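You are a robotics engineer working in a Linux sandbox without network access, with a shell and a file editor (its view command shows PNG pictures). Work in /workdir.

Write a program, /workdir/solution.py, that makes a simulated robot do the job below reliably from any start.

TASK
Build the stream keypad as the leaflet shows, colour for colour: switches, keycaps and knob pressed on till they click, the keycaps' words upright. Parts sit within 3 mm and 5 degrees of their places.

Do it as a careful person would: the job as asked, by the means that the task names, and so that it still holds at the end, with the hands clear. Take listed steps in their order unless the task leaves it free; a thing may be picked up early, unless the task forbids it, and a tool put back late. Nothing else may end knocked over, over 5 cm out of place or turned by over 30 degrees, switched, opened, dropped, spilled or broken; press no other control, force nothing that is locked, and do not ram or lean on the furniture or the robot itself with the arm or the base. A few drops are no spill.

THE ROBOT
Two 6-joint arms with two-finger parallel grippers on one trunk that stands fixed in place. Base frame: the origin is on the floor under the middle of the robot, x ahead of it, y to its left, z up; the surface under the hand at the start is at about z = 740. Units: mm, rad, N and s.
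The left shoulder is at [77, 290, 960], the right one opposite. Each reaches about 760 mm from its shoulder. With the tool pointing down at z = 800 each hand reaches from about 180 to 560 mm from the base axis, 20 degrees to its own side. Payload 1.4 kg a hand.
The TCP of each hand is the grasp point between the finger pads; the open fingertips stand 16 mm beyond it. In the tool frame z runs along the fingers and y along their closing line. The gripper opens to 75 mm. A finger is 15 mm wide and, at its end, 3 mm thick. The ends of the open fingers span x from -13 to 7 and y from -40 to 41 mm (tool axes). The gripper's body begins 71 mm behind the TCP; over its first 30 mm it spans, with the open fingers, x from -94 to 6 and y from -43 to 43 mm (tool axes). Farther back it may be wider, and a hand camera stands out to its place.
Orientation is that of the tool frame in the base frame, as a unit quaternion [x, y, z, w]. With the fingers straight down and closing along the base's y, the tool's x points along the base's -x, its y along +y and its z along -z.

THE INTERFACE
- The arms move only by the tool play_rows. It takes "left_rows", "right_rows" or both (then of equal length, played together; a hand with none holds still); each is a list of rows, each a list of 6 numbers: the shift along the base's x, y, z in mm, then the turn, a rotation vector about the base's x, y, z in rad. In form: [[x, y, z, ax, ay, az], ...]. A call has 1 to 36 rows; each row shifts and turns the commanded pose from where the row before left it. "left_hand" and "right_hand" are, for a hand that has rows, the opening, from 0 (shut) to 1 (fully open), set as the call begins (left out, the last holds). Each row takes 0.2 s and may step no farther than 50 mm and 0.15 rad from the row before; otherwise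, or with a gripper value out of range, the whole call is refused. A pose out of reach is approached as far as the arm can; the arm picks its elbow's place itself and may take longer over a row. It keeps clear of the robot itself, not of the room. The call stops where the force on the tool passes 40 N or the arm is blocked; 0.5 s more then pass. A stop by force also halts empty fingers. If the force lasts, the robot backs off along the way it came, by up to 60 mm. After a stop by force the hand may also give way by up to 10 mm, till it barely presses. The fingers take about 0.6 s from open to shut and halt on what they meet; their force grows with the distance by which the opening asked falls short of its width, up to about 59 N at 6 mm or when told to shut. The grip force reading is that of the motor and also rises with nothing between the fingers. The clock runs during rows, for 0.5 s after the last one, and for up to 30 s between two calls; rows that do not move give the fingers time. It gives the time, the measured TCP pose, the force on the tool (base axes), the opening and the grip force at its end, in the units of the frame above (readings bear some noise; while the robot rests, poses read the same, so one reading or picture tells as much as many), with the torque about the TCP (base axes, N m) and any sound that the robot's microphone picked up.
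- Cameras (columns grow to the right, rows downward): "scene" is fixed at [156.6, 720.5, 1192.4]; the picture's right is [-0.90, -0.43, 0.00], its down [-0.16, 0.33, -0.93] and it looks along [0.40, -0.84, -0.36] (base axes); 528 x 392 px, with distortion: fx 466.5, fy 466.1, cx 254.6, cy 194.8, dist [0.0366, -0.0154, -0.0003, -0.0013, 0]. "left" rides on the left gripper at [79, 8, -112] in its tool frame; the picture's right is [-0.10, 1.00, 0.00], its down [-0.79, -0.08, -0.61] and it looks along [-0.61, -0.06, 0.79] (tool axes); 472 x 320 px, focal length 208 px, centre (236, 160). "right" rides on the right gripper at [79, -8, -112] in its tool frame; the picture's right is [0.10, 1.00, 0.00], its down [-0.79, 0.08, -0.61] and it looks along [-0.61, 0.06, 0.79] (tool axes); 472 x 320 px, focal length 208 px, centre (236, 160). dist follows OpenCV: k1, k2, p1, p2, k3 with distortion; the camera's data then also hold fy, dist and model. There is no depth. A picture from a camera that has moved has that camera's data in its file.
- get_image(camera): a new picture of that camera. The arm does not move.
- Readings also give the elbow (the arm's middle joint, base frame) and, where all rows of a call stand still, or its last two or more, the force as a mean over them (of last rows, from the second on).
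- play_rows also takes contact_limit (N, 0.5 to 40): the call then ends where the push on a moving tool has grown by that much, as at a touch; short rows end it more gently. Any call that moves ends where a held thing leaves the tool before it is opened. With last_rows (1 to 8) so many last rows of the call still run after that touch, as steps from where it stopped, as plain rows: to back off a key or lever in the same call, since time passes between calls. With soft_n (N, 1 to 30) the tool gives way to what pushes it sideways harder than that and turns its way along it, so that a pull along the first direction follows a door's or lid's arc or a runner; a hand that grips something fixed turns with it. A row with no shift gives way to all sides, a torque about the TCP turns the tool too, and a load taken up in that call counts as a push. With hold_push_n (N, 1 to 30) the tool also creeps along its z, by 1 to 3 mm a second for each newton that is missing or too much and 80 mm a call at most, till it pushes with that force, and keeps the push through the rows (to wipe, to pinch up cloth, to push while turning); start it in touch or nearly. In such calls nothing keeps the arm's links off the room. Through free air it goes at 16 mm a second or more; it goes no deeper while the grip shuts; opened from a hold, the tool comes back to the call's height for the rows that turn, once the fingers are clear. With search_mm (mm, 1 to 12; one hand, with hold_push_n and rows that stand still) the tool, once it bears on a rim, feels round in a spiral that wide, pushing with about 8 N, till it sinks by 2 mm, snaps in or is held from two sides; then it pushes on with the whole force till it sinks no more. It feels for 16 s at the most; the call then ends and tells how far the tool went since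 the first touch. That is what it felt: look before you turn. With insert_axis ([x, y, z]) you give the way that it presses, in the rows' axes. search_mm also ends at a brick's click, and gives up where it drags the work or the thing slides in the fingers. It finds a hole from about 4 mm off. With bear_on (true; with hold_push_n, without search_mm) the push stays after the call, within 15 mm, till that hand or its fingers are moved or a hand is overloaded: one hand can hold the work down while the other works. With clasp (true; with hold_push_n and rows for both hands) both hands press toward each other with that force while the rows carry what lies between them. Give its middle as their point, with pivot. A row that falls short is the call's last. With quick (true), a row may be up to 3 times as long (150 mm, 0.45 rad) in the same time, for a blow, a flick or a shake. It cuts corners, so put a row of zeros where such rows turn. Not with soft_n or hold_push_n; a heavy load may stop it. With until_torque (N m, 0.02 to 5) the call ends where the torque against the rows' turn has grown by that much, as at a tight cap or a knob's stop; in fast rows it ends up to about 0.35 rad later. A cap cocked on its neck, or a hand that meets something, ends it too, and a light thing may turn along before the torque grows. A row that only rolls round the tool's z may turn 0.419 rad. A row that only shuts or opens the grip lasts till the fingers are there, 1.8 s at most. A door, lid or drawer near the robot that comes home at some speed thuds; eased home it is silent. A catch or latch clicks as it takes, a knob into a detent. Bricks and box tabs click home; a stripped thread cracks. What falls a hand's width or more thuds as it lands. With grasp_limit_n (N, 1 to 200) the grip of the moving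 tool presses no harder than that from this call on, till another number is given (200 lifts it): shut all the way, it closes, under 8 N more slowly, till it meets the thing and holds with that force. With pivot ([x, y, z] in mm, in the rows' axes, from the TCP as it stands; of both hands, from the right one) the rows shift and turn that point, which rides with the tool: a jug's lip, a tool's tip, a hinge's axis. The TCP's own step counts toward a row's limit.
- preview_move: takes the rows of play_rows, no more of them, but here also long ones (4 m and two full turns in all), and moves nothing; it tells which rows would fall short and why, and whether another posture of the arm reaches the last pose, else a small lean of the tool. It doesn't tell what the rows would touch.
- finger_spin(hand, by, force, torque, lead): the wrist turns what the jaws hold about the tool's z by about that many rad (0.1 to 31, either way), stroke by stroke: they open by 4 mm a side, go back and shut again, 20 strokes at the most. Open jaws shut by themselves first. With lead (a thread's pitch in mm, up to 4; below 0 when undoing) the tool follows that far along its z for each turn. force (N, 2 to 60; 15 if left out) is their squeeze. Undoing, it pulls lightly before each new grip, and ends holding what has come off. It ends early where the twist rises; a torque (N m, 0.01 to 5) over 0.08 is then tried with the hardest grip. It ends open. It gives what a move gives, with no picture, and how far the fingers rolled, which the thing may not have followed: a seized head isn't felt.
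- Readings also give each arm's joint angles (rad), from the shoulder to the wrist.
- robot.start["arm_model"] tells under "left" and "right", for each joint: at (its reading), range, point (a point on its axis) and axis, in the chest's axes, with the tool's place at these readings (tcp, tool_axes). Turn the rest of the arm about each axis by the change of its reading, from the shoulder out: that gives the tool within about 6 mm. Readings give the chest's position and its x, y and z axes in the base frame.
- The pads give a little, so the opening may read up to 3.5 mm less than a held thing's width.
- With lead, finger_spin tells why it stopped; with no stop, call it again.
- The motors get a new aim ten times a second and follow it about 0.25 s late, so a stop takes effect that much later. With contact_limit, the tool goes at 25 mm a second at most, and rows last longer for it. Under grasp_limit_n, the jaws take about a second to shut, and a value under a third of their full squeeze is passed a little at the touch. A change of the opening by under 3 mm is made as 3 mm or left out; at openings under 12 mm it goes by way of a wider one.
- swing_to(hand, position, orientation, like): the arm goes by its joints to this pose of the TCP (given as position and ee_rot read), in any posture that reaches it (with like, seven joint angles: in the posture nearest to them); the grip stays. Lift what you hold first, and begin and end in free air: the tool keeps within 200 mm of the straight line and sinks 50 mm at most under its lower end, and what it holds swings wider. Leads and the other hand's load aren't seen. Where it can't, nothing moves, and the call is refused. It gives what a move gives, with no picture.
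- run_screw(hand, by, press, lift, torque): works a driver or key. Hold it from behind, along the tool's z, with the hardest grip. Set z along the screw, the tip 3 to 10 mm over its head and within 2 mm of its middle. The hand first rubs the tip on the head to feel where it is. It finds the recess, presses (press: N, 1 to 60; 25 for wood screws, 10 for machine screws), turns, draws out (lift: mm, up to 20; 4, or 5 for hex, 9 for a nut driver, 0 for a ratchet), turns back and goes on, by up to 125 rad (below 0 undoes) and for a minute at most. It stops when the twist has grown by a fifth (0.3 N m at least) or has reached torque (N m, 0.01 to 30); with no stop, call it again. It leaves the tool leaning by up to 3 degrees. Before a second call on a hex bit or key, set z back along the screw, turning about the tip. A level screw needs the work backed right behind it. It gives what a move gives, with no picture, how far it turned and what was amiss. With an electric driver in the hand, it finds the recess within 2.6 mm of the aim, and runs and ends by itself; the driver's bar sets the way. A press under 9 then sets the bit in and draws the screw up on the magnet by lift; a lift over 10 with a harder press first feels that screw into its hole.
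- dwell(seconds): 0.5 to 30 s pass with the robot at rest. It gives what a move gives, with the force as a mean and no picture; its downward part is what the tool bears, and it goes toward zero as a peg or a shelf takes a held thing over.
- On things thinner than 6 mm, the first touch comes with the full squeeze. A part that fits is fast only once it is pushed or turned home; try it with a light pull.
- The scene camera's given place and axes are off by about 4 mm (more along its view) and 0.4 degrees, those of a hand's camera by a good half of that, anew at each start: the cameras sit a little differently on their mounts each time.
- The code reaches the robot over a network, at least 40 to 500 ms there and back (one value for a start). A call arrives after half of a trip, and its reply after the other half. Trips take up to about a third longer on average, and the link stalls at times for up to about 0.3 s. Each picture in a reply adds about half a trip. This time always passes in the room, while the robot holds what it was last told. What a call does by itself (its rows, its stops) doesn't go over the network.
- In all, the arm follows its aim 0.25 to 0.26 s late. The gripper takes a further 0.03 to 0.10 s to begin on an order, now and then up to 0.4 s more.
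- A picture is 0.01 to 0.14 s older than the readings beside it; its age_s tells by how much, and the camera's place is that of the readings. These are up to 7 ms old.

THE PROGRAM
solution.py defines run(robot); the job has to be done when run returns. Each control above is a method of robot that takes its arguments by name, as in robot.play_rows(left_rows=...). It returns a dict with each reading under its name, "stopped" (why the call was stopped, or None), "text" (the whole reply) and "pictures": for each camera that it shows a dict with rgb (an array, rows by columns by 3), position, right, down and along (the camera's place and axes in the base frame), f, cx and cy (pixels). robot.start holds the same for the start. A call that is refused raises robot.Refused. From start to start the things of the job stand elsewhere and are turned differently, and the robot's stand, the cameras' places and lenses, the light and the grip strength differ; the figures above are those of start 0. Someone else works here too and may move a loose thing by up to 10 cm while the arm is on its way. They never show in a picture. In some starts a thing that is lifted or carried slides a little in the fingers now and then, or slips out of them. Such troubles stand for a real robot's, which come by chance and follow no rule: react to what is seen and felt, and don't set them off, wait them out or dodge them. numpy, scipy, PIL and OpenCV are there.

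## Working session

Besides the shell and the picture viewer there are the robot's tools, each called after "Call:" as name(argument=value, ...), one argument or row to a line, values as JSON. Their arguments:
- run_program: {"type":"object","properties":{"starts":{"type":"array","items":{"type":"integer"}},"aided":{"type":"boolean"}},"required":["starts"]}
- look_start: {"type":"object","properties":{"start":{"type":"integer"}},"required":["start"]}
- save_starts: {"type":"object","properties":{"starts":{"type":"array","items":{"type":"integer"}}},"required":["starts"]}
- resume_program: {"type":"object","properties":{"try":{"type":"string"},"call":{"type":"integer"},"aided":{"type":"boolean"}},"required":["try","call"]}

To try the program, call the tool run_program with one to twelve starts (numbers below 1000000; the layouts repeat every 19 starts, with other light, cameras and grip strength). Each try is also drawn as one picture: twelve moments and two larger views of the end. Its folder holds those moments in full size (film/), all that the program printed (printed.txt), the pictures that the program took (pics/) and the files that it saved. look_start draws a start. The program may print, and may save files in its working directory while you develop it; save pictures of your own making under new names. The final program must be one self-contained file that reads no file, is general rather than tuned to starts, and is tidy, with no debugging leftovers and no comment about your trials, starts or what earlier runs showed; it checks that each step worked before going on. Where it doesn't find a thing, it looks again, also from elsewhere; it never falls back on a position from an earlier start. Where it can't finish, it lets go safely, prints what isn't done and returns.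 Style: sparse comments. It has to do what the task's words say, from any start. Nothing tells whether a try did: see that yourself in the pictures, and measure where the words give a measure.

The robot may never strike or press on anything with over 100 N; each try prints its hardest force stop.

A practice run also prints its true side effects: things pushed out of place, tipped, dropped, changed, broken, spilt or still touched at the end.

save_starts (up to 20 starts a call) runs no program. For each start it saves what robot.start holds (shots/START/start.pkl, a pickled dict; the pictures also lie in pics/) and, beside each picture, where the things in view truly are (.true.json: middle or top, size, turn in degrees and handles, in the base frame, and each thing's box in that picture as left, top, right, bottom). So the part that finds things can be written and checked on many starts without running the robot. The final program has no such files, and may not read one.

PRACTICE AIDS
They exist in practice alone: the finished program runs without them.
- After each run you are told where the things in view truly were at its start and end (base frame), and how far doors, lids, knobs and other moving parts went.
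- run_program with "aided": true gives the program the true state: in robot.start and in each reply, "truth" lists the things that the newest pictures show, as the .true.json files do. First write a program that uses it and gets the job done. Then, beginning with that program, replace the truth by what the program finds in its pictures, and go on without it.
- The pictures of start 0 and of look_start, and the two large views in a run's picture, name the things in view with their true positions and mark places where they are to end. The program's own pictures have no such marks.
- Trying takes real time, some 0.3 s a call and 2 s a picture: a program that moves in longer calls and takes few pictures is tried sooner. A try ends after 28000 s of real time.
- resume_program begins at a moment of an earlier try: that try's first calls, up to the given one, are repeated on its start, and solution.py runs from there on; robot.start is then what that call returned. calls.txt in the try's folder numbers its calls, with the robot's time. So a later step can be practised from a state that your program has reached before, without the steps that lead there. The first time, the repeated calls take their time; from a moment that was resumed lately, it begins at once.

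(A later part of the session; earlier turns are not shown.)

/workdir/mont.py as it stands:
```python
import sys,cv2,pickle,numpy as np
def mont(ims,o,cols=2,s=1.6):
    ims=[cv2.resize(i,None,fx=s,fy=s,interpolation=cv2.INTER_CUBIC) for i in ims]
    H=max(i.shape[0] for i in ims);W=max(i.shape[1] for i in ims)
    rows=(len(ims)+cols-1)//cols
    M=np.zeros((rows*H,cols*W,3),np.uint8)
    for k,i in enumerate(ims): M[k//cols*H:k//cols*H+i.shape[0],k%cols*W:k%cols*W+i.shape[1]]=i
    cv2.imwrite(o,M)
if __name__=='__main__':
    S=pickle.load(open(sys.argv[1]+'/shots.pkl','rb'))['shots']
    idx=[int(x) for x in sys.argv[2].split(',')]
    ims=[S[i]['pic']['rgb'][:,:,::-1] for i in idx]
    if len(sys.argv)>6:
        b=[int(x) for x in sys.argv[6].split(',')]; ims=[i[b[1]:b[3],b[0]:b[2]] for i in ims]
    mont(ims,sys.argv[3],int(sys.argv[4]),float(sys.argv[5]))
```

```bash
cd /workdir && cat src/job.py; cat m1.py x2.py
```

```text
class Job:
    def __init__(self, robot):
        self.bench = Bench(robot)
        self.plan = Planner(self.bench)
        self.scout = Scout(self.bench, self.plan)
        self.offsets = {}

    def build(self):
        self.scout.note(self.bench.calibrate())
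        self.persist(self.bring_case_near, 3)
        ckpt(self, "near")
        if self.persist(self.seat_plate, 6):
            ckpt(self, "plate")
            for colour, solid, u in LEAFLET:
                if solid is not KEYCAP or any(SEATS[other] == u for other in self.bench.mounted):
                    self.persist(lambda: self.mount(colour, solid), 12)
                    ckpt(self, colour + solid.name)

    def persist(self, step, times):
        """Repeats a step till it reports that it is done."""
        for _ in range(times):
            try:
                if step():
                    return True
            except (Trouble, self.bench.robot.Refused) as trouble:
                print("Trying again:", trouble)
                dbg("TROUBLE", trouble, traceback.format_exc().split("\n")[-6:-2:3])
                self.let_go()
        return False

    def let_go(self):
        """Sets down what a hand still holds, opens the fingers and rises."""
        for arm in self.bench.arms:
            if not arm.parked:
                p, R = arm.pose()
                hold, arm.hold = arm.hold, None
                if hold:
                    points = hold.points @ R.T + p
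                    arm.lift(-(points[:, 2] - self.bench.ground(points)).min(), contact_limit=10)
                arm.grip(min(arm.width + 6, 75))
                arm.lift(25)

    def come_down(self, arm, target, heights, opening=None, seen=lambda view: None, alone=True):
        """Travels over a pose and lands at falling heights, looking each time, till the arm lands where it aims."""
        p, R = target()
        self.bench.travel(arm, p + (heights[0] + 18) * UP, R, opening, alone)
        seen(self.bench.look(arm, (8, 5, 3, 2)))
        for i, height in enumerate(heights + heights[-1:] * 3):
            p, R = target()
            arm.land(p + height * UP, R)
            seen(self.bench.look(arm))
            miss = arm.pose()[0] - target()[0] - height * UP
            dbg("  hover", height, miss, arm.force)
            if i + 1 >= len(heights) and np.abs(miss).max() < 0.9:
                break

    def sweep(self, goal):
        """The boxes that the case passes through on its way to a place."""
        places = np.linspace(self.bench.belief["case"], goal, 8)
        return [np.array([placed(UP * MAT, place) for place in places]),
                np.array([frame(place)[0] for place in places]), np.tile([110, 40, 30], (8, 1))]

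    def in_the_way(self, goal):
        return [part for part in self.bench.loose if gap(part.points(), self.sweep(goal)) < 14]

    def bring_case_near(self):
        """Draws the case to the board's front rim, where the arms reach it well enough to press the parts home."""
        bench = self.bench
        board, case = bench.belief["board"].copy(), bench.belief["case"].copy()
        turn = board[2] + np.pi * round((case[2] - board[2]) / np.pi)
        goals = [np.r_[placed([u, -106, 0], board)[:2], turn] for u in range(-140, 141, 20)]
        goal = min(goals, key=lambda goal: len(self.in_the_way(goal)) + abs(placed([ROW, 0, 0], goal)[1]) / 50
                   + abs(goal[1] - case[1]) / 150)
        dbg("case goal", goal, "from", case, [(p.colour, p.p) for p in self.in_the_way(goal)])
        if case[0] < goal[0] + 25:
            return True
        self.plan.reserved = [self.sweep(goal)]
        for _ in range(8):
            if self.in_the_way(goal):
                self.persist(lambda: self.set_aside(self.in_the_way(goal)), 1)
        if self.in_the_way(goal):
            return False
        self.plan.reserved = []
        holds = [self.plan.post_grip(arm, goal) for arm in bench.arms]
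        for arm, hold in zip(bench.arms, holds):
            self.come_down(arm, lambda: hold.tool(*bench.on_case(0)), [18, 12], 24, alone=arm is bench.arms[0])
            arm.land(*hold.tool(*bench.on_case(0)))
            arm.grip(0)
            dbg("post", arm.width, arm.pose()[0] - hold.tool(*bench.on_case(0))[0], arm.force)
        if min(arm.width for arm in bench.arms) < 1:
            raise Trouble("a hand missed its post on the case")
        before = [arm.pose()[0] for arm in bench.arms]
        steps = np.linspace(bench.belief["case"], goal, 25)[1:]
        paths = [arm.line(*(hold.tool(placed(UP * (CASE_TOP + 1), place), frame(place)[0]) for place in steps))
                 for arm, hold in zip(bench.arms, holds)]
        reply = bench.robot.play_rows(**{arm.name + "_rows": arm.rows(arm.aims(path)) for arm, path in zip(bench.arms, paths)})
        for arm in bench.arms:
            arm.answer(reply)
        shift = np.mean([arm.pose()[0] - p for arm, p in zip(bench.arms, before)], 0)
        dbg("dragged", shift, [(a.width, a.force, a.pose()[0] - h.tool(placed(UP * CASE_TOP, goal), frame(goal)[0])[0]) for a, h in zip(bench.arms, holds)])
        bench.belief.reset("case", np.r_[case[:2] + shift[:2], turn], [6, 6, 0.05])
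        bench.nudged(3)
        for arm in bench.arms:
            arm.grip(24)
            arm.lift(40)
        for arm in bench.arms:
            bench.park(bench.arms[arm is bench.arms[0]])
            bench.travel(arm, *self.overview(arm, bench.on_case(0)[0]), 75)
            view = bench.look(arm, (12, 8, 5, 3, 2))
            dbg("after drag", view.tally, bench.belief["case"], bench.belief["board"], tr(bench, "keypad case"), tr(bench, "keypad work board"))
        return bench.belief["case"][0] < goal[0] + 25

    def overview(self, arm, point):
        """A pose from which a hand sees the bench round a point."""
        R = tool_axes(arm.bearing(point) / 2, np.clip((arm.radius(point) - 400) / 500, 0, 0.6))
        return point - R @ [-0.33, 0, 0.94] * 230 - R @ arm.mount_at, R

    def set_aside(self, parts):
        self.scout.inspect(parts[0])
        self.put_down(self.take(parts[0], False)[0], parts[0])

    def seat_plate(self):
        bench, b = self.bench, self.bench.belief
        arm, hold, opening, middle, axes = self.plan.plate_grip(placed(UP * bench.plate_low, b["plate"]), frame(b["plate"])[0])
        own = frame(b["plate"])[0].T @ axes

        def lying():
            return placed(UP * bench.plate_low, b["plate"]), frame(b["plate"])[0] @ own

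        self.come_down(arm, lambda: hold.tool(*lying()), [12, 9], opening)
        arm.land(*hold.tool(*lying()))
        arm.grip(0)
        b.fade("plate", 1, [1, 1, 0.02])
        bench.look(arm)
        dbg("plate gripped", arm.width, arm.pose()[0] - hold.tool(*lying())[0], arm.force, tr(bench, "switch plate"))
        if not opening - 16 < arm.width < opening - 8:
            raise Trouble("the fingers missed the plate")
        arm.hold = Hold(arm.pose(), *lying(), box(0, 0, *PLATE[:2], 0, PLATE[2]))
        arm.hold.width, bench.plate = arm.width, "held"
        arm.lift(14)
        return self.plate_onto_pins(arm, opening) if middle else self.plate_nearer(arm, opening)

    def watch_plate(self, view):
        arm = view.arm
        p, R, share = fit_plate(view, *arm.hold.thing(view.p, view.R), [1, 1, 1, 0.05, 0.05, 0.05], cv2.dilate(view.fingers, None, iterations=3))
        if share > 0.3:
            width, arm.hold = arm.hold.width, Hold((view.p, view.R), p, R, box(0, 0, *PLATE[:2], 0, PLATE[2]))
            arm.hold.width = width
        dbg("  held plate", arm.hold.p, "%.2f" % share, "on case", (p - self.bench.on_case(ROW)[0]) @ self.bench.on_case(0)[1], rotvec(self.bench.on_case(0)[1].T @ R) / DEG, tr(self.bench, "switch plate"))

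    def plate_nearer(self, arm, opening):
        """Lays the plate, held by its end, on the mat behind the case."""
        bench = self.bench
        p, R = arm.pose()
        centre, axes = arm.hold.thing(p, R)
        self.watch_plate(bench.look(arm))
        blocks = bench.blocks()
        shifts = [np.array([bench.on_case(0)[0][0] + 80 - centre[0], arm.side * y, 0]) for y in (40, 20, 0, -20, -40)]
        shift = max(shifts, key=lambda shift: min(gap(arm.hold.points @ R.T + p + shift - 15 * UP, blocks), 12))
        arm.follow(arm.line((p + shift, R), step=8))
        self.watch_plate(bench.look(arm))
        arm.lift(MAT - centre[2] + 0.5, 3)
        dbg("laid", arm.force, arm.pose()[0])
        centre, axes = arm.hold.thing(*arm.pose())
        arm.hold = None
        arm.grip(opening)
        arm.lift(30)
        bench.plate, bench.plate_low = "loose", MAT
        bench.belief.reset("plate", [*centre[:2], heading(axes[:, 0])], [5, 5, 0.08])
        bench.travel(arm, *self.overview(arm, centre), 75)
        view = bench.look(arm, (10, 7, 5, 3, 2))
        dbg("plate on mat", view.tally, bench.belief["plate"], tr(bench, "switch plate"))
        return False

    def plate_onto_pins(self, arm, opening):
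        bench = self.bench
        own = rot(UP * np.pi * (bench.on_case(0)[1][0, 1] < 0))

        def over(offset=(0, 0), height=0.0):
            p, R = bench.on_case(ROW + offset[0], offset[1], height)
            return arm.hold.tool(p, R @ own)

        self.come_down(arm, over, [16, 12, 11], seen=self.watch_plate)
        arm.land(*over(height=1), learn=0)
        self.watch_plate(bench.look(arm))
        arm.push(4, arm.aim)
        self.watch_plate(bench.look(arm))
        dbg("force", arm.force)
        arm.hold = None
        arm.grip(opening)
        arm.lift(30)
        bench.nudged()
        bench.plate = "seated"
        bench.travel(arm, *self.overview(arm, bench.on_case(ROW)[0]), 75)
        view = bench.look(arm)
        dbg("seated", view.tally, tr(bench, "switch plate"), tr(bench, "keypad case"))
        return True

    def mount(self, colour, solid):
        part = self.scout.find(colour, solid)
        arm, direct = self.take(part, True)
        if direct and self.fit_on(arm, part):
            return True
        self.put_down(arm, part)

    def take(self, part, direct):
        bench, solid = self.bench, part.solid
        arm, hold, opening, direct = self.plan.taking(part, direct)
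        self.come_down(arm, lambda: hold.tool(part.p, part.R), [24, 18], opening, lambda view: self.scout.track(part, view))
        p, R = hold.tool(part.p, part.R)
        arm.land(p, R, rise=20)
        dbg("  at part", arm.pose()[0] - p, arm.force)
        part.known = False
        if np.linalg.norm(arm.pose()[0] - p) > 3.5:
            raise Trouble("the fingers did not get round the %s %s" % (part.colour, solid.name))
        arm.grip(0)
        dbg("  gripped", arm.width, arm.force)
        if not solid.width - 2 < arm.width < solid.width + 1.6:
            raise Trouble("the fingers missed the %s %s" % (part.colour, solid.name))
        view = bench.look(arm)
        self.scout.track(part, view, hold)
        arm.hold = Hold((view.p, view.R), part.p, part.R, solid.points)
        arm.hold.width = arm.width
        dbg("  hold", arm.hold.p, "planned", hold.p, "turn", rotvec(arm.hold.R @ hold.R.T) / DEG, view.tally)
        bench.loose.remove(part)
        arm.lift(25, 4)
        return arm, direct

    def put_down(self, arm, part):
        bench = self.bench
        pose = self.plan.resting(arm, part, arm.hold)[1]
        if pose is None:
            raise Trouble("there is no place for the %s %s" % (part.colour, part.solid.name))
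        p, R = pose
        dbg("put", p, "tool z", R[:, 2], "part z", (R @ arm.hold.R)[:, 2])
        bench.travel(arm, p + 30 * UP, R)
        bench.look(arm)
        arm.land(p + 8 * UP, R)
        arm.land(p - UP, R, learn=0)
        part.p, part.R = arm.hold.thing(*arm.pose())
        dbg("  put at", arm.pose()[0] - p, arm.force)
        bench.loose.append(part)
        arm.hold = None
        arm.grip(2 * part.solid.half + 8)
        arm.lift(25)

    def fit_on(self, arm, part):
        """Feels for the seat with light touches, and presses the part home once it has gone in."""
        bench, solid, u = self.bench, part.solid, SEATS[part.colour, part.solid]
        turn = self.plan.fitting(arm, part, arm.hold)[1]
        if turn is None:
            return False
        found = self.offsets.setdefault((arm.name, solid), [np.zeros(2)])
        aim = np.mean(found, 0)
        grid = np.moveaxis(np.mgrid[-6:6.1:0.25, -6:6.1:0.25], 0, -1)
        odds = (1 + (((grid - aim) / (0.7, 1.3)) ** 2).sum(-1) / 4) ** -3

        def over(offset, height):
            p, R = bench.on_case(u + offset[0], offset[1], height)
            return arm.hold.tool(p, R @ rot(UP * turn))

        def where():
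            p, R = bench.on_case(u)
            return (arm.hold.thing(*arm.pose())[0] - p) @ R

        self.come_down(arm, lambda: over(aim, solid.entry), [12, 6])
        drift = np.zeros(2)
        for _ in range(7):
            arm.land(*over(aim - drift, solid.entry - 2), learn=0)
            dbg("  landed", where(), arm.force)
            rest = arm.aim
            arm.push(6, rest)
            bench.nudged(0.3)
            view = bench.look(arm)
            at = where()
            dbg("  touch", aim, at, arm.force, arm.width, view.tally, mine(bench, part))
            if at[2] < solid.entry - 1.8:
                found.append(at[:2])
                return self.press_home(arm, part, lambda: over(at, solid.seat + 1), where)
            drift += 0.5 * (at[:2] - aim)
            odds *= 1 - 0.9 / (1 + np.exp((np.abs(grid - at[:2]).max(-1) - 1.2) / 0.25))
            aim = grid.reshape(-1, 2)[cv2.blur(odds, (9, 9)).argmax()]
            arm.push(0, rest, stay=0)
            arm.lift(10)
        return False

    def press_home(self, arm, part, seated, where):
        bench = self.bench
        arm.heard = ""
        rest = arm.aims([arm.q, arm.joints(*seated())])[-1]
        for force in (6, 13, 20, 27, 34):
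            arm.push(force, rest, stay=2 if force < 25 else 0)
            dbg("  press", force, where(), arm.force, arm.width, arm.heard)
            if "snap" in arm.heard:
                break
        arm.push(2, rest)
        clicked = "snap" in arm.heard
        arm.hold = None
        arm.grip(arm.width + 5)
        arm.lift(25)
        bench.nudged()
        bench.mounted.append((part.colour, part.solid))
        bench.look(arm)
        dbg("MOUNTED" if clicked else "NO CLICK", part.colour, part.solid.name, arm.heard, mine(bench, part))
        return True
def main(robot):
    Job(robot).build()
def main(robot):
    pickle.dump(robot.start, open("start.pkl", "wb")); J = Job(robot); B = J.bench
    views = B.calibrate()
    dbg([v.tally for v in views], B.belief["board"], B.belief["case"], B.belief["plate"], tr(B, "keypad case"))
    J.scout.note(views)
    for part in sorted(B.loose, key=lambda p: -p.p[1]):
        try:
            J.scout.inspect(part)
        except Trouble as e:
            dbg("TROUBLE", e)
```

```bash
cd /workdir && cat lib2.py data.py t8.py t9.py par.sh; cat runs/039*/out.txt | head -150
```

```text
import os; os.environ["OMP_NUM_THREADS"]=os.environ["OPENBLAS_NUM_THREADS"]="1"
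import pickle,sys,glob,json,os,io,time
_cwd=os.getcwd(); os.chdir('/tmp')
for f in open('/workdir/order.txt').read().split(): exec(compile(open(f'/workdir/src/{f}.py').read(),f'/workdir/src/{f}.py','exec'))
os.chdir(_cwd)
from mont import mont
dbg=print
def revive(v):
    v.image=v.rgb.astype(np.float32); return v
def close(run):
    d=load(glob.glob(f'/workdir/runs/{run}/close.pkl')[0])
    for v in d['views']+[o[3] for o in d['out']]: revive(v)
    return d
def crop(v,p,r=30,gamma=0.75):
    c=np.round(v.pixel(p)).astype(int).clip(0,[471,319]); im=cv2.copyMakeBorder(v.rgb[:,:,::-1],r,r,r,r,0)[c[1]:c[1]+2*r,c[0]:c[0]+2*r]
    return np.clip((im/255.)**gamma*275,0,255).astype(np.uint8)
def show(P,s=5):
    im=P.image
    a=cv2.resize(np.clip((im[:,:,::-1]/255)**.75*275,0,255).astype(np.uint8),None,fx=s,fy=s,interpolation=cv2.INTER_CUBIC)
    px=((P.view.pixel(P.solid.points@P.R.T+P.p)-P.low+.5)*s-.5)
    b=a.copy()
    for k in P.solid.showing((P.view.at-P.p)@P.R):
        q=np.round(px[P.solid.faces[k]]*8).astype(np.int32); mk=np.zeros(a.shape[:2],np.uint8); cv2.fillConvexPoly(mk,q,255,shift=3); b[mk>0]=a[mk>0]
        cv2.polylines(b,[q],True,(255,0,255),1,cv2.LINE_AA,3)
    return b
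def tile(ims,out,cols,n=150):
    mont([cv2.resize(i,None,fx=n/max(i.shape),fy=n/max(i.shape),interpolation=cv2.INTER_AREA) for i in ims],out,cols,1)
KIND={'keypad switch':SWITCH,'stream keycap':KEYCAP,'volume knob':KNOB}
def overlay(B,v,s=2,rows=230):
    im=cv2.resize(v.rgb[:rows,:,::-1],None,fx=s,fy=s,interpolation=cv2.INTER_CUBIC)
    for name,edges,pixels,normal,weight,seen in v.found:
        px=v.pixel(placed(edges[:,:3],B.belief[name])); miss=np.abs(((px-pixels)*normal).sum(1))
        for p,m,w,sn in zip(px,miss,weight,seen):
            if sn: cv2.circle(im,tuple(int(x) for x in np.round(((p+.5)*s-.5)*8)),9,(0,255,0) if m<.8 and w>0 else (0,0,255),-1,cv2.LINE_AA,3)
    return im
def metas(run):
    d=glob.glob(f'/workdir/runs/{run}*')[0]; M=pickle.load(open(d+'/log.pkl','rb'))['metas']
    fs=[f for f in sorted(glob.glob(d+'/pics/*.png'),key=lambda f:int(f.split('/')[-1].split('_')[0])) if not f.split('/')[-1].startswith('000')]
    L=pickle.load(open(d+'/log.pkl','rb'))['log']; txt=open(d+'/out.txt').read(); n0=int(txt.split('RESUME ')[1].split()[0]) if 'RESUME ' in txt else 0
    ns=[i for i,(n,_,_) in enumerate(L,n0+1) if n=='get_image']; fs=fs[len(fs)-len(ns):]; F=dict(zip(ns,fs))
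    for m in M: m['file']=F[m['n']]
    return {m['n']:m for m in M}
def view_of(m):
    v=View.__new__(View); v.rgb=cv2.imread(m['file'])[:,:,::-1].copy(); v.image=v.rgb.astype(np.float32); v.size=np.array([472,320])
    for k in ('at','axes','f','c','p','R','width'): setattr(v,k,m[k])
    v.fingers=cover(v,[h@v.R.T+v.p for h in finger_hulls(v.width)],1); v.fingers[218:]=255; v.gripper=cv2.dilate(v.fingers,np.ones((7,7),np.uint8)); v.meta=m
    return v
def drawn(m,s=1.6,rows=230):
    v=view_of(m); im=cv2.resize(v.rgb[:rows,:,::-1],None,fx=s,fy=s,interpolation=cv2.INTER_CUBIC); P=m['places']
    E=[placed(BOARD_EDGES[:,:3],P['board'])]+([placed(CASE_EDGES[:,:3],P['case'])] if 'case' in P else [])
    if m['plate'][0]=='loose': E.append(placed(outline(0,0,86,14,m['plate'][1]+5,0,4)[:,:3],P['plate']))
    E=np.vstack(E); E=E[(E-v.at)@v.axes[:,2]>20]
    for p in v.pixel(E): cv2.circle(im,tuple(int(x) for x in np.round(((p.clip(-99,999)+.5)*s-.5)*8)),7,(255,0,255),-1,cv2.LINE_AA,3)
    cv2.putText(im,str(m['n']),(4,18),0,.6,(0,255,255),2); return im
from lib2 import *
RUNS=['040_start%d'%s for s in (0,1,2,3,5,7,8,9,10,11)]+['041_start%d'%s for s in (13,14,15,16,17,18,23,25,31)]
SOL={'switch':SWITCH,'keycap':KEYCAP,'knob':KNOB}
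def dataset(run):
    M=list(metas(run).values()); M.sort(key=lambda m:m['n'])
    tb=next(t for m in M for t in truth(m['truth'],'keypad work board'))
    for m in M:
        b=m['places']['board']; d=b[2]-tb['yaw']*DEG; m['true']={}
        for k,t in m['known'].items():
            c=rot([0,0,d])@(np.array(t['centre'])-[*tb['centre'][:2],0])+[b[0],b[1],0]
            m['true'][k]=dict(c=c,yaw=t['yaw']*DEG+d,tilt=t['tilt'],foot=t['foot_top_z'][0],size=t['size'])
    return M
def bench_of(m):
    B=Bench.__new__(Bench); B.belief=Belief(); B.loose=[]; B.mounted=[(c,SOL[s]) for c,s in m['mounted']]; B.plate,B.plate_low=m['plate']
    for k,v in m['places'].items(): B.belief.reset(k,v,[1,1,1])
    return B
# survey check
from data import *
COL=list(HUES)+['white']
lo={c:[] for c in COL}; hi={c:[] for c in COL}
for run in RUNS:
    M=dataset(run)[:10]; V=[view_of(m) for m in M]; B=bench_of(M[-1]); S=Scout(B,None); t=time.time()
    for c in COL:
        sc,w=S.survey(V,c,S.GRID); rest=sc.copy()
        for k,T in M[0]['true'].items():
            if k[0]==c:
                d=np.linalg.norm(S.GRID[...,:2]-T['c'][:2],axis=-1); i=np.where(d<14,sc,-9).argmax(); lo[c].append((round(sc.flat[i],2),round(w.flat[i],2),round(d.flat[i]),run[-2:])); rest[d<25]=0
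        i=rest.argmax(); hi[c].append((round(rest.flat[i],2),S.GRID.reshape(-1,3)[i][:2].astype(int).tolist(),run[-2:]))
print(time.time()-t)
f=lambda L:' '.join('(%s)'%','.join(str(x) for x in l) for l in L)
for c in COL: print(c,'LOW',f(sorted(lo[c])[:6]),'\n    FALSE',f(sorted(hi[c])[::-1][:5]))
from data import *
ALL=[]; out=[]; ims=[]
def trueR(t): return rot(UP*t['yaw'])
for run in [RUNS[int(i)] for i in sys.argv[1].split(',')]:
    M=dataset(run)
    for k in M[0]['true']:
        ms=[m for m in M if m.get('inspect')==k]
        if len(ms)<2: continue
        t=ms[-1]['true'][k]
        if np.linalg.norm(t['c']-M[0]['true'][k]['c'])>15: continue
        V=[view_of(m) for m in ms]; S=Scout(bench_of(ms[-1]),None); part=Part(k[0],t['c']+[3,-3,-8]); t0=time.time()
        F=S.identify(part,V,[s for c,s in SEATS if c==k[0]]); f=F[0]; val=lambda f:f.doubt-f.area+.1*f.cost
        other=[val(g)-val(f) for g in F if g.solid is not f.solid][:1] or [99]
        alt=[val(g)-val(f) for g in F if g.solid is f.solid and g.R[:,2]@f.R[:,2]<0.9][:1] or [99]
        tilt=np.arccos(np.clip(f.R[2,2],-1,1))/DEG; dy=(heading(f.R[:,0])-t['yaw'])/DEG; dy=(dy+45)%90-45
        ok=f.solid.name==k[1] and abs(tilt-t['tilt'])<8 and (k[1]=='knob' or t['tilt']>2 or abs(dy)<5)
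        e=f.p+f.R@f.solid.middle-t['c']
        out.append((other[0],alt[0],abs(dy)*(k[1]!='knob' and t['tilt']<2),np.linalg.norm(e[:2])))
        ALL.append((run,k,t,[(g.solid.name,g.R,g.p,g.doubt,g.area,g.cost,max(sum(read_word(P.view,k[0],*q) for P,q in zip(g.patches,g.poses))) if g.solid is KEYCAP else 0) for g in F]))
        if not ok or t['tilt']>2 or min(other[0],alt[0])<12:
            print('OK ' if ok else 'BAD',run,k,f.solid.name,'tilt %.0f/%.0f dyaw %.0f'%(tilt,t['tilt'],dy),e,'other %.0f alt %.0f cost %.0f area %.0f %.1fs'%(other[0],alt[0],f.cost,f.area,time.time()-t0),flush=True)
            for P,(p,R) in zip(f.patches,f.poses): P.solid,P.p,P.R=f.solid,p,R; ims.append(show(P,3))
print(np.percentile(out,[1,5,25,50,95,99],axis=0).T.round(2).tolist())
pickle.dump(ims,open(f'/tmp/ims{sys.argv[2]}.pkl','wb'))
pickle.dump(ALL,open(f'/tmp/all{sys.argv[2]}.pkl','wb'))
python3 $1 $2 0 > /tmp/a.txt 2>&1 & python3 $1 $3 1 > /tmp/b.txt 2>&1; wait; cat /tmp/a.txt /tmp/b.txt
python3 -c "
from lib2 import *
I=pickle.load(open('/tmp/ims0.pkl','rb'))+pickle.load(open('/tmp/ims1.pkl','rb')); tile(I[:60],'v/a.png',10,150)"
23 case goal [525.  -17.2  -1.6] from [638.    5.   -1.6] []
23 post grip left cost 0.6 [640.2 101.5 786.4] lean 33
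23 post grip right cost 0.3 [629.3 -84.1 788.1] lean 33
28 TROUBLE the left arm does not get to [640. 102. 822.] ['    arm.go(p, R, path + [end], opening=opening)', '    raise Trouble("the %s arm does not get to %s" % (self.name, np.round(p)))']
30 case goal [525.  -17.2  -1.6] from [638.    5.   -1.6] []
30 post grip left cost 0.6 [640.2 101.5 786.4] lean 33
30 post grip right cost 0.3 [629.3 -84.1 788.1] lean 33
36   hover 18 [-2.2  0.7 -4.5] [ 1.5 -1.   0.1]
38   hover 12 [-3.6  1.5  0.3] [ 2.9 -1.1  5.6]
40   hover 12 [0.6 0.2 1.6] [ 0.7 -0.7  4.3]
42   hover 12 [ 0.7 -1.4  2.4] [-1.9  0.6  1. ]
44   hover 12 [-1.9  0.7  0.6] [ 5.3 -1.7  6.9]
46 post 0.0 [ 6.6  4.  12.4] [ 3.  -0.4  8.8]
51   hover 18 [ 1.7 -4.8  1.2] [-3.   0.6  1.5]
53   hover 12 [ 0.5 -2.5 -1.6] [0.4 0.3 1.6]
55   hover 12 [ 0.8 -0.9  1.1] [-0.6  0.2  1.1]
57   hover 12 [0.4 0.2 1.1] [-0.5  0.3  2.1]
59   hover 12 [0.1 0.2 0.6] [-1.2 -0.2  2.3]
61 post 5.5 [ 0.1  0.5 -0.3] [-5.3 -1.6  2.2]
61 TROUBLE a hand missed its post on the case ['    if step():', '    raise Trouble("a hand missed its post on the case")']
65 case goal [525.9 -18.4  -1.6] from [638.4   3.9  -1.6] []
65 post grip left cost 0.6 [640.7 100.4 786.4] lean 33
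65 post grip right cost 0.3 [629.8 -85.2 788.1] lean 33
70   hover 18 [-3.  -1.1 -5.2] [ 4.2 -1.   7.3]
72   hover 12 [1.8 0.4 1.7] [ 4.1 -2.   7. ]
74   hover 12 [-1.8  1.5  1.5] [-7.4  2.1  5.8]
76   hover 12 [-0.3 -0.5  1.4] [ 2.8 -1.5  8.8]
78   hover 12 [-1.2 -0.   2. ] [-2.8  0.6  4.2]
80 post 0.0 [ 5.8  4.  13.2] [-0.3  0.1  9.9]
86   hover 18 [-1.7 -0.9  0.8] [-0.1  1.1  1.5]
88   hover 12 [-0.8 -0.6  1.2] [0.1 0.4 2.5]
90   hover 12 [-1.2 -1.1 -1.9] [-1.   0.9  0.9]
92   hover 12 [-0.   0.5  1.5] [-1.1  0.7  1.9]
94   hover 12 [-0.3 -1.  -0.4] [-0.3  1.1  1.5]
96 post 5.5 [ 0.1  0.6 -0.2] [-5.6 -1.9  3. ]
96 TROUBLE a hand missed its post on the case ['    if step():', '    raise Trouble("a hand missed its post on the case")']
100 CKPT near 100 cpu 9
100 plate grip left cost inf True lean 26
100 TROUBLE no arm reaches the plate ['    arm, hold, opening, middle, axes = self.plan.plate_grip(placed(UP * bench.plate_low, b["plate"]), frame(b["plate"])[0])', '    raise Trouble("no arm reaches the plate")']
104 plate grip left cost inf True lean 26
104 TROUBLE no arm reaches the plate ['    arm, hold, opening, middle, axes = self.plan.plate_grip(placed(UP * bench.plate_low, b["plate"]), frame(b["plate"])[0])', '    raise Trouble("no arm reaches the plate")']
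105 Traceback (most recent call last):
  File "solution.py", line 1165, in persist
    if step():
       ~~~~^^
  File "solution.py", line 1266, in seat_plate
    arm, hold, opening, middle, axes = self.plan.plate_grip(placed(UP * bench.plate_low, b["plate"]), frame(b["plate"])[0])
                                       ~~~~~~~~~~~~~~~~~~~~^^^^^^^^^^^^^^^^^^^^^^^^^^^^^^^^^^^^^^^^^^^^^^^^^^^^^^^^^^^^^^^^
  File "solution.py", line 1080, in plate_grip
    raise Trouble("no arm reaches the plate")
<run_path>.Trouble: no arm reaches the plate

During handling of the above exception, another exception occurred:

Traceback (most recent call last):
  File "solution.py", line 1528, in run
    main(SPY)
    ~~~~^^^^^
  File "solution.py", line 1534, in main
    Job(robot).build()
    ~~~~~~~~~~~~~~~~^^
  File "solution.py", line 1154, in build
    if self.persist(self.seat_plate, 6):
       ~~~~~~~~~~~~^^^^^^^^^^^^^^^^^^^^
  File "solution.py", line 1170, in persist
    self.let_go()
    ~~~~~~~~~~~^^
  File "solution.py", line 1183, in let_go
    arm.lift(25)
    ~~~~~~~~^^^^
  File "solution.py", line 434, in lift
    return self.follow(self.line((p + rise * UP, R), step=step), **options)
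                       ~~~~~~~~~^^^^^^^^^^^^^^^^^^^^^^^^^^^^^^^
  File "solution.py", line 405, in line
    path.append(self.joints(p0 + t * (p - p0), rot(t * w) @ R0, path[-1]))
                ~~~~~~~~~~~^^^^^^^^^^^^^^^^^^^^^^^^^^^^^^^^^^^^^^^^^^^^^^
  File "solution.py", line 341, in joints
    raise Trouble("the %s arm does not reach %s" % (self.name, np.round(p)))
<run_path>.Trouble: the left arm does not reach [649. 102. 867.]

22 case goal [418.  -12.   -1.6] from [529.7  26.1  -1.6] []
22 post grip left cost 0.3 [531.2 121.6 786.5] lean 15
22 post grip right cost -0.0 [528.4 -61.8 788.2] lean 15
27   hover 18 [-0.5  1.  -1. ] [-0.3 -0.3  1.3]
29   hover 12 [-0.3  0.8 -0.8] [ 0.6 -0.5  1.8]
31 post 4.5 [-0.6  1.  -1.3] [-2.3  0.5  3.1]
35   hover 18 [-0.2 -2.5 -3.5] [-0.1  0.7  1.3]
37   hover 12 [ 0.4 -0.4  1. ] [0.2 0.3 1.6]
39   hover 12 [-0.3  0.3 -1. ] [1.1 0.5 1.2]
41   hover 12 [ 0.6  0.1 -0.1] [-0.2  0.1  1.8]
43 post 5.2 [-0.8  0.1 -0.6] [-3.2 -1.4  3.7]
44 dragged [-100.2  -33.3    2.1] [(4.5, array([ 5.3, -1.3, -2.3]), array([10. ,  2.6,  0.8])), (5.2, array([ 5. ,  3.2, -3.3]), array([10.6,  4.8,  1.4]))]
51 after drag {'board': (272, 266), 'case': (229, 201), 'plate': (32, 32)} [430.2  -9.2  -1.6] [523.9  24.4  -1.6] [([429.0, -5.0, 766.0], -90.0, 0)] [([522.0, 30.0, 748.0], -90.0, 0)]
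54 after drag {'board': (294, 293), 'case': (220, 179), 'plate': (60, 60)} [430.4  -9.1  -1.6] [524.1  24.7  -1.6] [([429.0, -5.0, 766.0], -90.0, 0)] [([522.0, 30.0, 748.0], -90.0, 0)]
54 CKPT near 54 cpu 7
54 plate grip left cost 0.8 True lean 38
62   hover 12 [ 1.   1.4 -0. ] [-2.4  0.5  1.5]
64   hover 9 [ 3.  -0.7  2.9] [-1.  -0.5  2.6]
66   hover 9 [ 0.6 -0.5  1.6] [0.2 0.4 2.6]
68   hover 9 [-0.6 -0.1 -2.4] [ 1.1 -1.2  1.7]
70   hover 9 [0.7 0.  1.5] [0.5 0.3 1.3]
73 plate gripped 8.8 [-0.4 -0.  -1. ] [-2.9  0.6  3.2] [([617.0, 30.0, 759.0], -90.0, 0)]
77   held plate [ 4.3  0.1 15. ] 0.99 on case [-3.1 -0.2 29.4] [ 0.1  1.  -0.7] [([428.0, 14.0, 801.0], -90.0, 1)]
79   held plate [ 4.3  0.  15.1] 0.99 on case [-1.8  0.5 15.9] [-0.2  0.2 -0.1] [([429.0, 13.0, 788.0], -89.0, 1)]
79   hover 16 [ 0.6  1.7 -0.1] [-0.4 -1.  -0.3]
81   held plate [ 4.3  0.  15.1] 0.99 on case [-2.6 -0.3 11.8] [0.6 0.5 0.2] [([428.0, 14.0, 784.0], -89.0, 1)]
81   hover 12 [-0.4  2.5 -0.2] [-0.5 -0.4  1.3]
83   held plate [ 4.3  0.  15.1] 0.93 on case [ 0.7 -0.3 10.6] [0.1 0.2 0. ] [([428.0, 11.0, 782.0], -89.0, 1)]
83   hover 11 [-0.3 -0.8 -0.4] [-0.7 -0.7 -0.2]
85   held plate [ 4.3 -0.  15. ] 1.00 on case [0.1 1.  1.5] [-1.7  0.2 -0. ] [([429.0, 11.0, 773.0], -90.0, 1)]
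87   held plate [ 4.4 -0.1 15. ] 1.00 on case [0.2 1.1 1.5] [-1.7  0.2  0.1] [([429.0, 11.0, 773.0], -90.0, 1)]
87 force [-2.1  0.3  6.6]
91 seated {'board': (296, 287), 'case': (209, 163)} [([429.0, 11.0, 771.0], -90.0, 0)] [([429.0, -5.0, 766.0], -90.0, 0)]
91 CKPT plate 91 cpu 8
97 plan red switch cost 0.4 left direct opening 25.3 hold [ 8.2 -0.  20.4] tool z [ 0.4 -0.5 -0.8] yaw -50
100   track [-0.3  1.2  0.1] -0.1 cost 547 {'board': (144, 129), 'case': (9, 0)}
102   track [-1.6  0.3 -0.1] 2.0 cost 614 {'board': (143, 95), 'case': (12, 0)}
102   hover 24 [ 3.4  1.  -0.3] [-1.  -1.5  1.1]
104   track [0.9 0.2 0. ] -0.8 cost 649 {'board': (145, 124), 'case': (14, 0)}
104   hover 18 [ 0.7 -0.5  1.3] [-0.4 -0.3  2.2]
106   track [ 0.2 -0.1  0.1] -0.8 cost 515 {'board': (142, 122), 'case': (14, 0)}
106   hover 18 [-1.3  1.3 -2.4] [-1.7  0.2  2. ]
108   track [-0.3  0.5  0.1] 2.2 cost 580 {'board': (144, 131), 'case': (14, 0)}
108   hover 18 [ 0.5 -0.2  0.1] [0.7 0.4 1.7]
109   at part [-0.2 -0.5  0.1] [-0.6 -0.2  2.1]
110   gripped 14.2 [-0.8 -0.1  1.7]
111   track [-0.4  0.4  0. ] -0.1 cost 142 {'board': (141, 106), 'case': (16, 0)}
111   hold [ 8.2 -0.1 19.7] planned [ 8.2 -0.  20.4] turn [ 0.2 -0.3 -0.1] {'board': (141, 106), 'case': (16, 0)}
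116   hover 12 [ 1.8 -0.4  1.8] [-0.4  0.   1.9]
118   hover 6 [ 0.6 -0.1  1.2] [-0.8 -0.3  2. ]
120   hover 6 [ 0.1 -0.2  1.3] [ 0.  -0.3  1.6]
122   hover 6 [ 0.5  0.3 -0.4] [-1.2 -0.5  2.2]
123   landed [-0.5 -1.2  4.5] [-2.7 -0.2  5.3]
125   touch [0. 0.] [-0.4 -2.6  0.6] [-1.  -0.6  8.5] 14.2 {'board': (319, 224), 'case': (175, 150)} TRUE du 0 dv -1 h 0 yaw -1 tilt 0
126   press 6 [ 0.2 -2.9  1. ] [ 0.3 -0.4  8.7] 14.2 
127   press 13 [-1.  -4.  -0.6] [ 0.1 -0.6 14.3] 14.2 
128   press 20 [-3.8 -7.6 -3.6] [ 0.8  0.2 18.3] 14.2 
129 STOP left stopped in row 4 (left hand): the arm was blocked (hand on something outside); the commanded pose is now the measured one [-1.5 -0.5  5.1]
129   press 27 [-0.6 -2.2  0.8] [-1.5 -0.5  5.1] 14.2 
130 STOP left stopped in row 8 (left hand): the arm was blocked (hand on something outside); the commanded pose is now the measured one [-1.4  0.4  6.1]
130   press 34 [-0.5 -2.8  0.4] [-1.4  0.4  6.1] 14.2 pop
134 NO CLICK red switch popsnap TRUE du 2 dv 0 h 0 yaw 0 tilt 0
134 CKPT redswitch 134 cpu 11
140 plan yellow switch cost 0.3 left direct opening 25.3 hold [ 2.  -0.  22.9] tool z [ 0.3 -0.  -1. ] yaw -5
143   track [0.1 0.3 0.1] -0.1 cost 841 {'board': (117, 113), 'case': (168, 160)}
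145   track [ 0.1 -0.1  0.1] -0.8 cost 811 {'board': (90, 88), 'case': (126, 121)}
145   hover 24 [ 1.2 -0.5  0.3] [-0.1 -0.2  2.1]
147   track [-0.1 -0.   0.1] -0.3 cost 911 {'board': (88, 88), 'case': (94, 84)}
147   hover 18 [ 0.5 -0.3  0.3] [-0.8 -0.6  1.5]
148   at part [ 0.9 -0.4  0.2] [ 0.2 -1.3  1.8]
```

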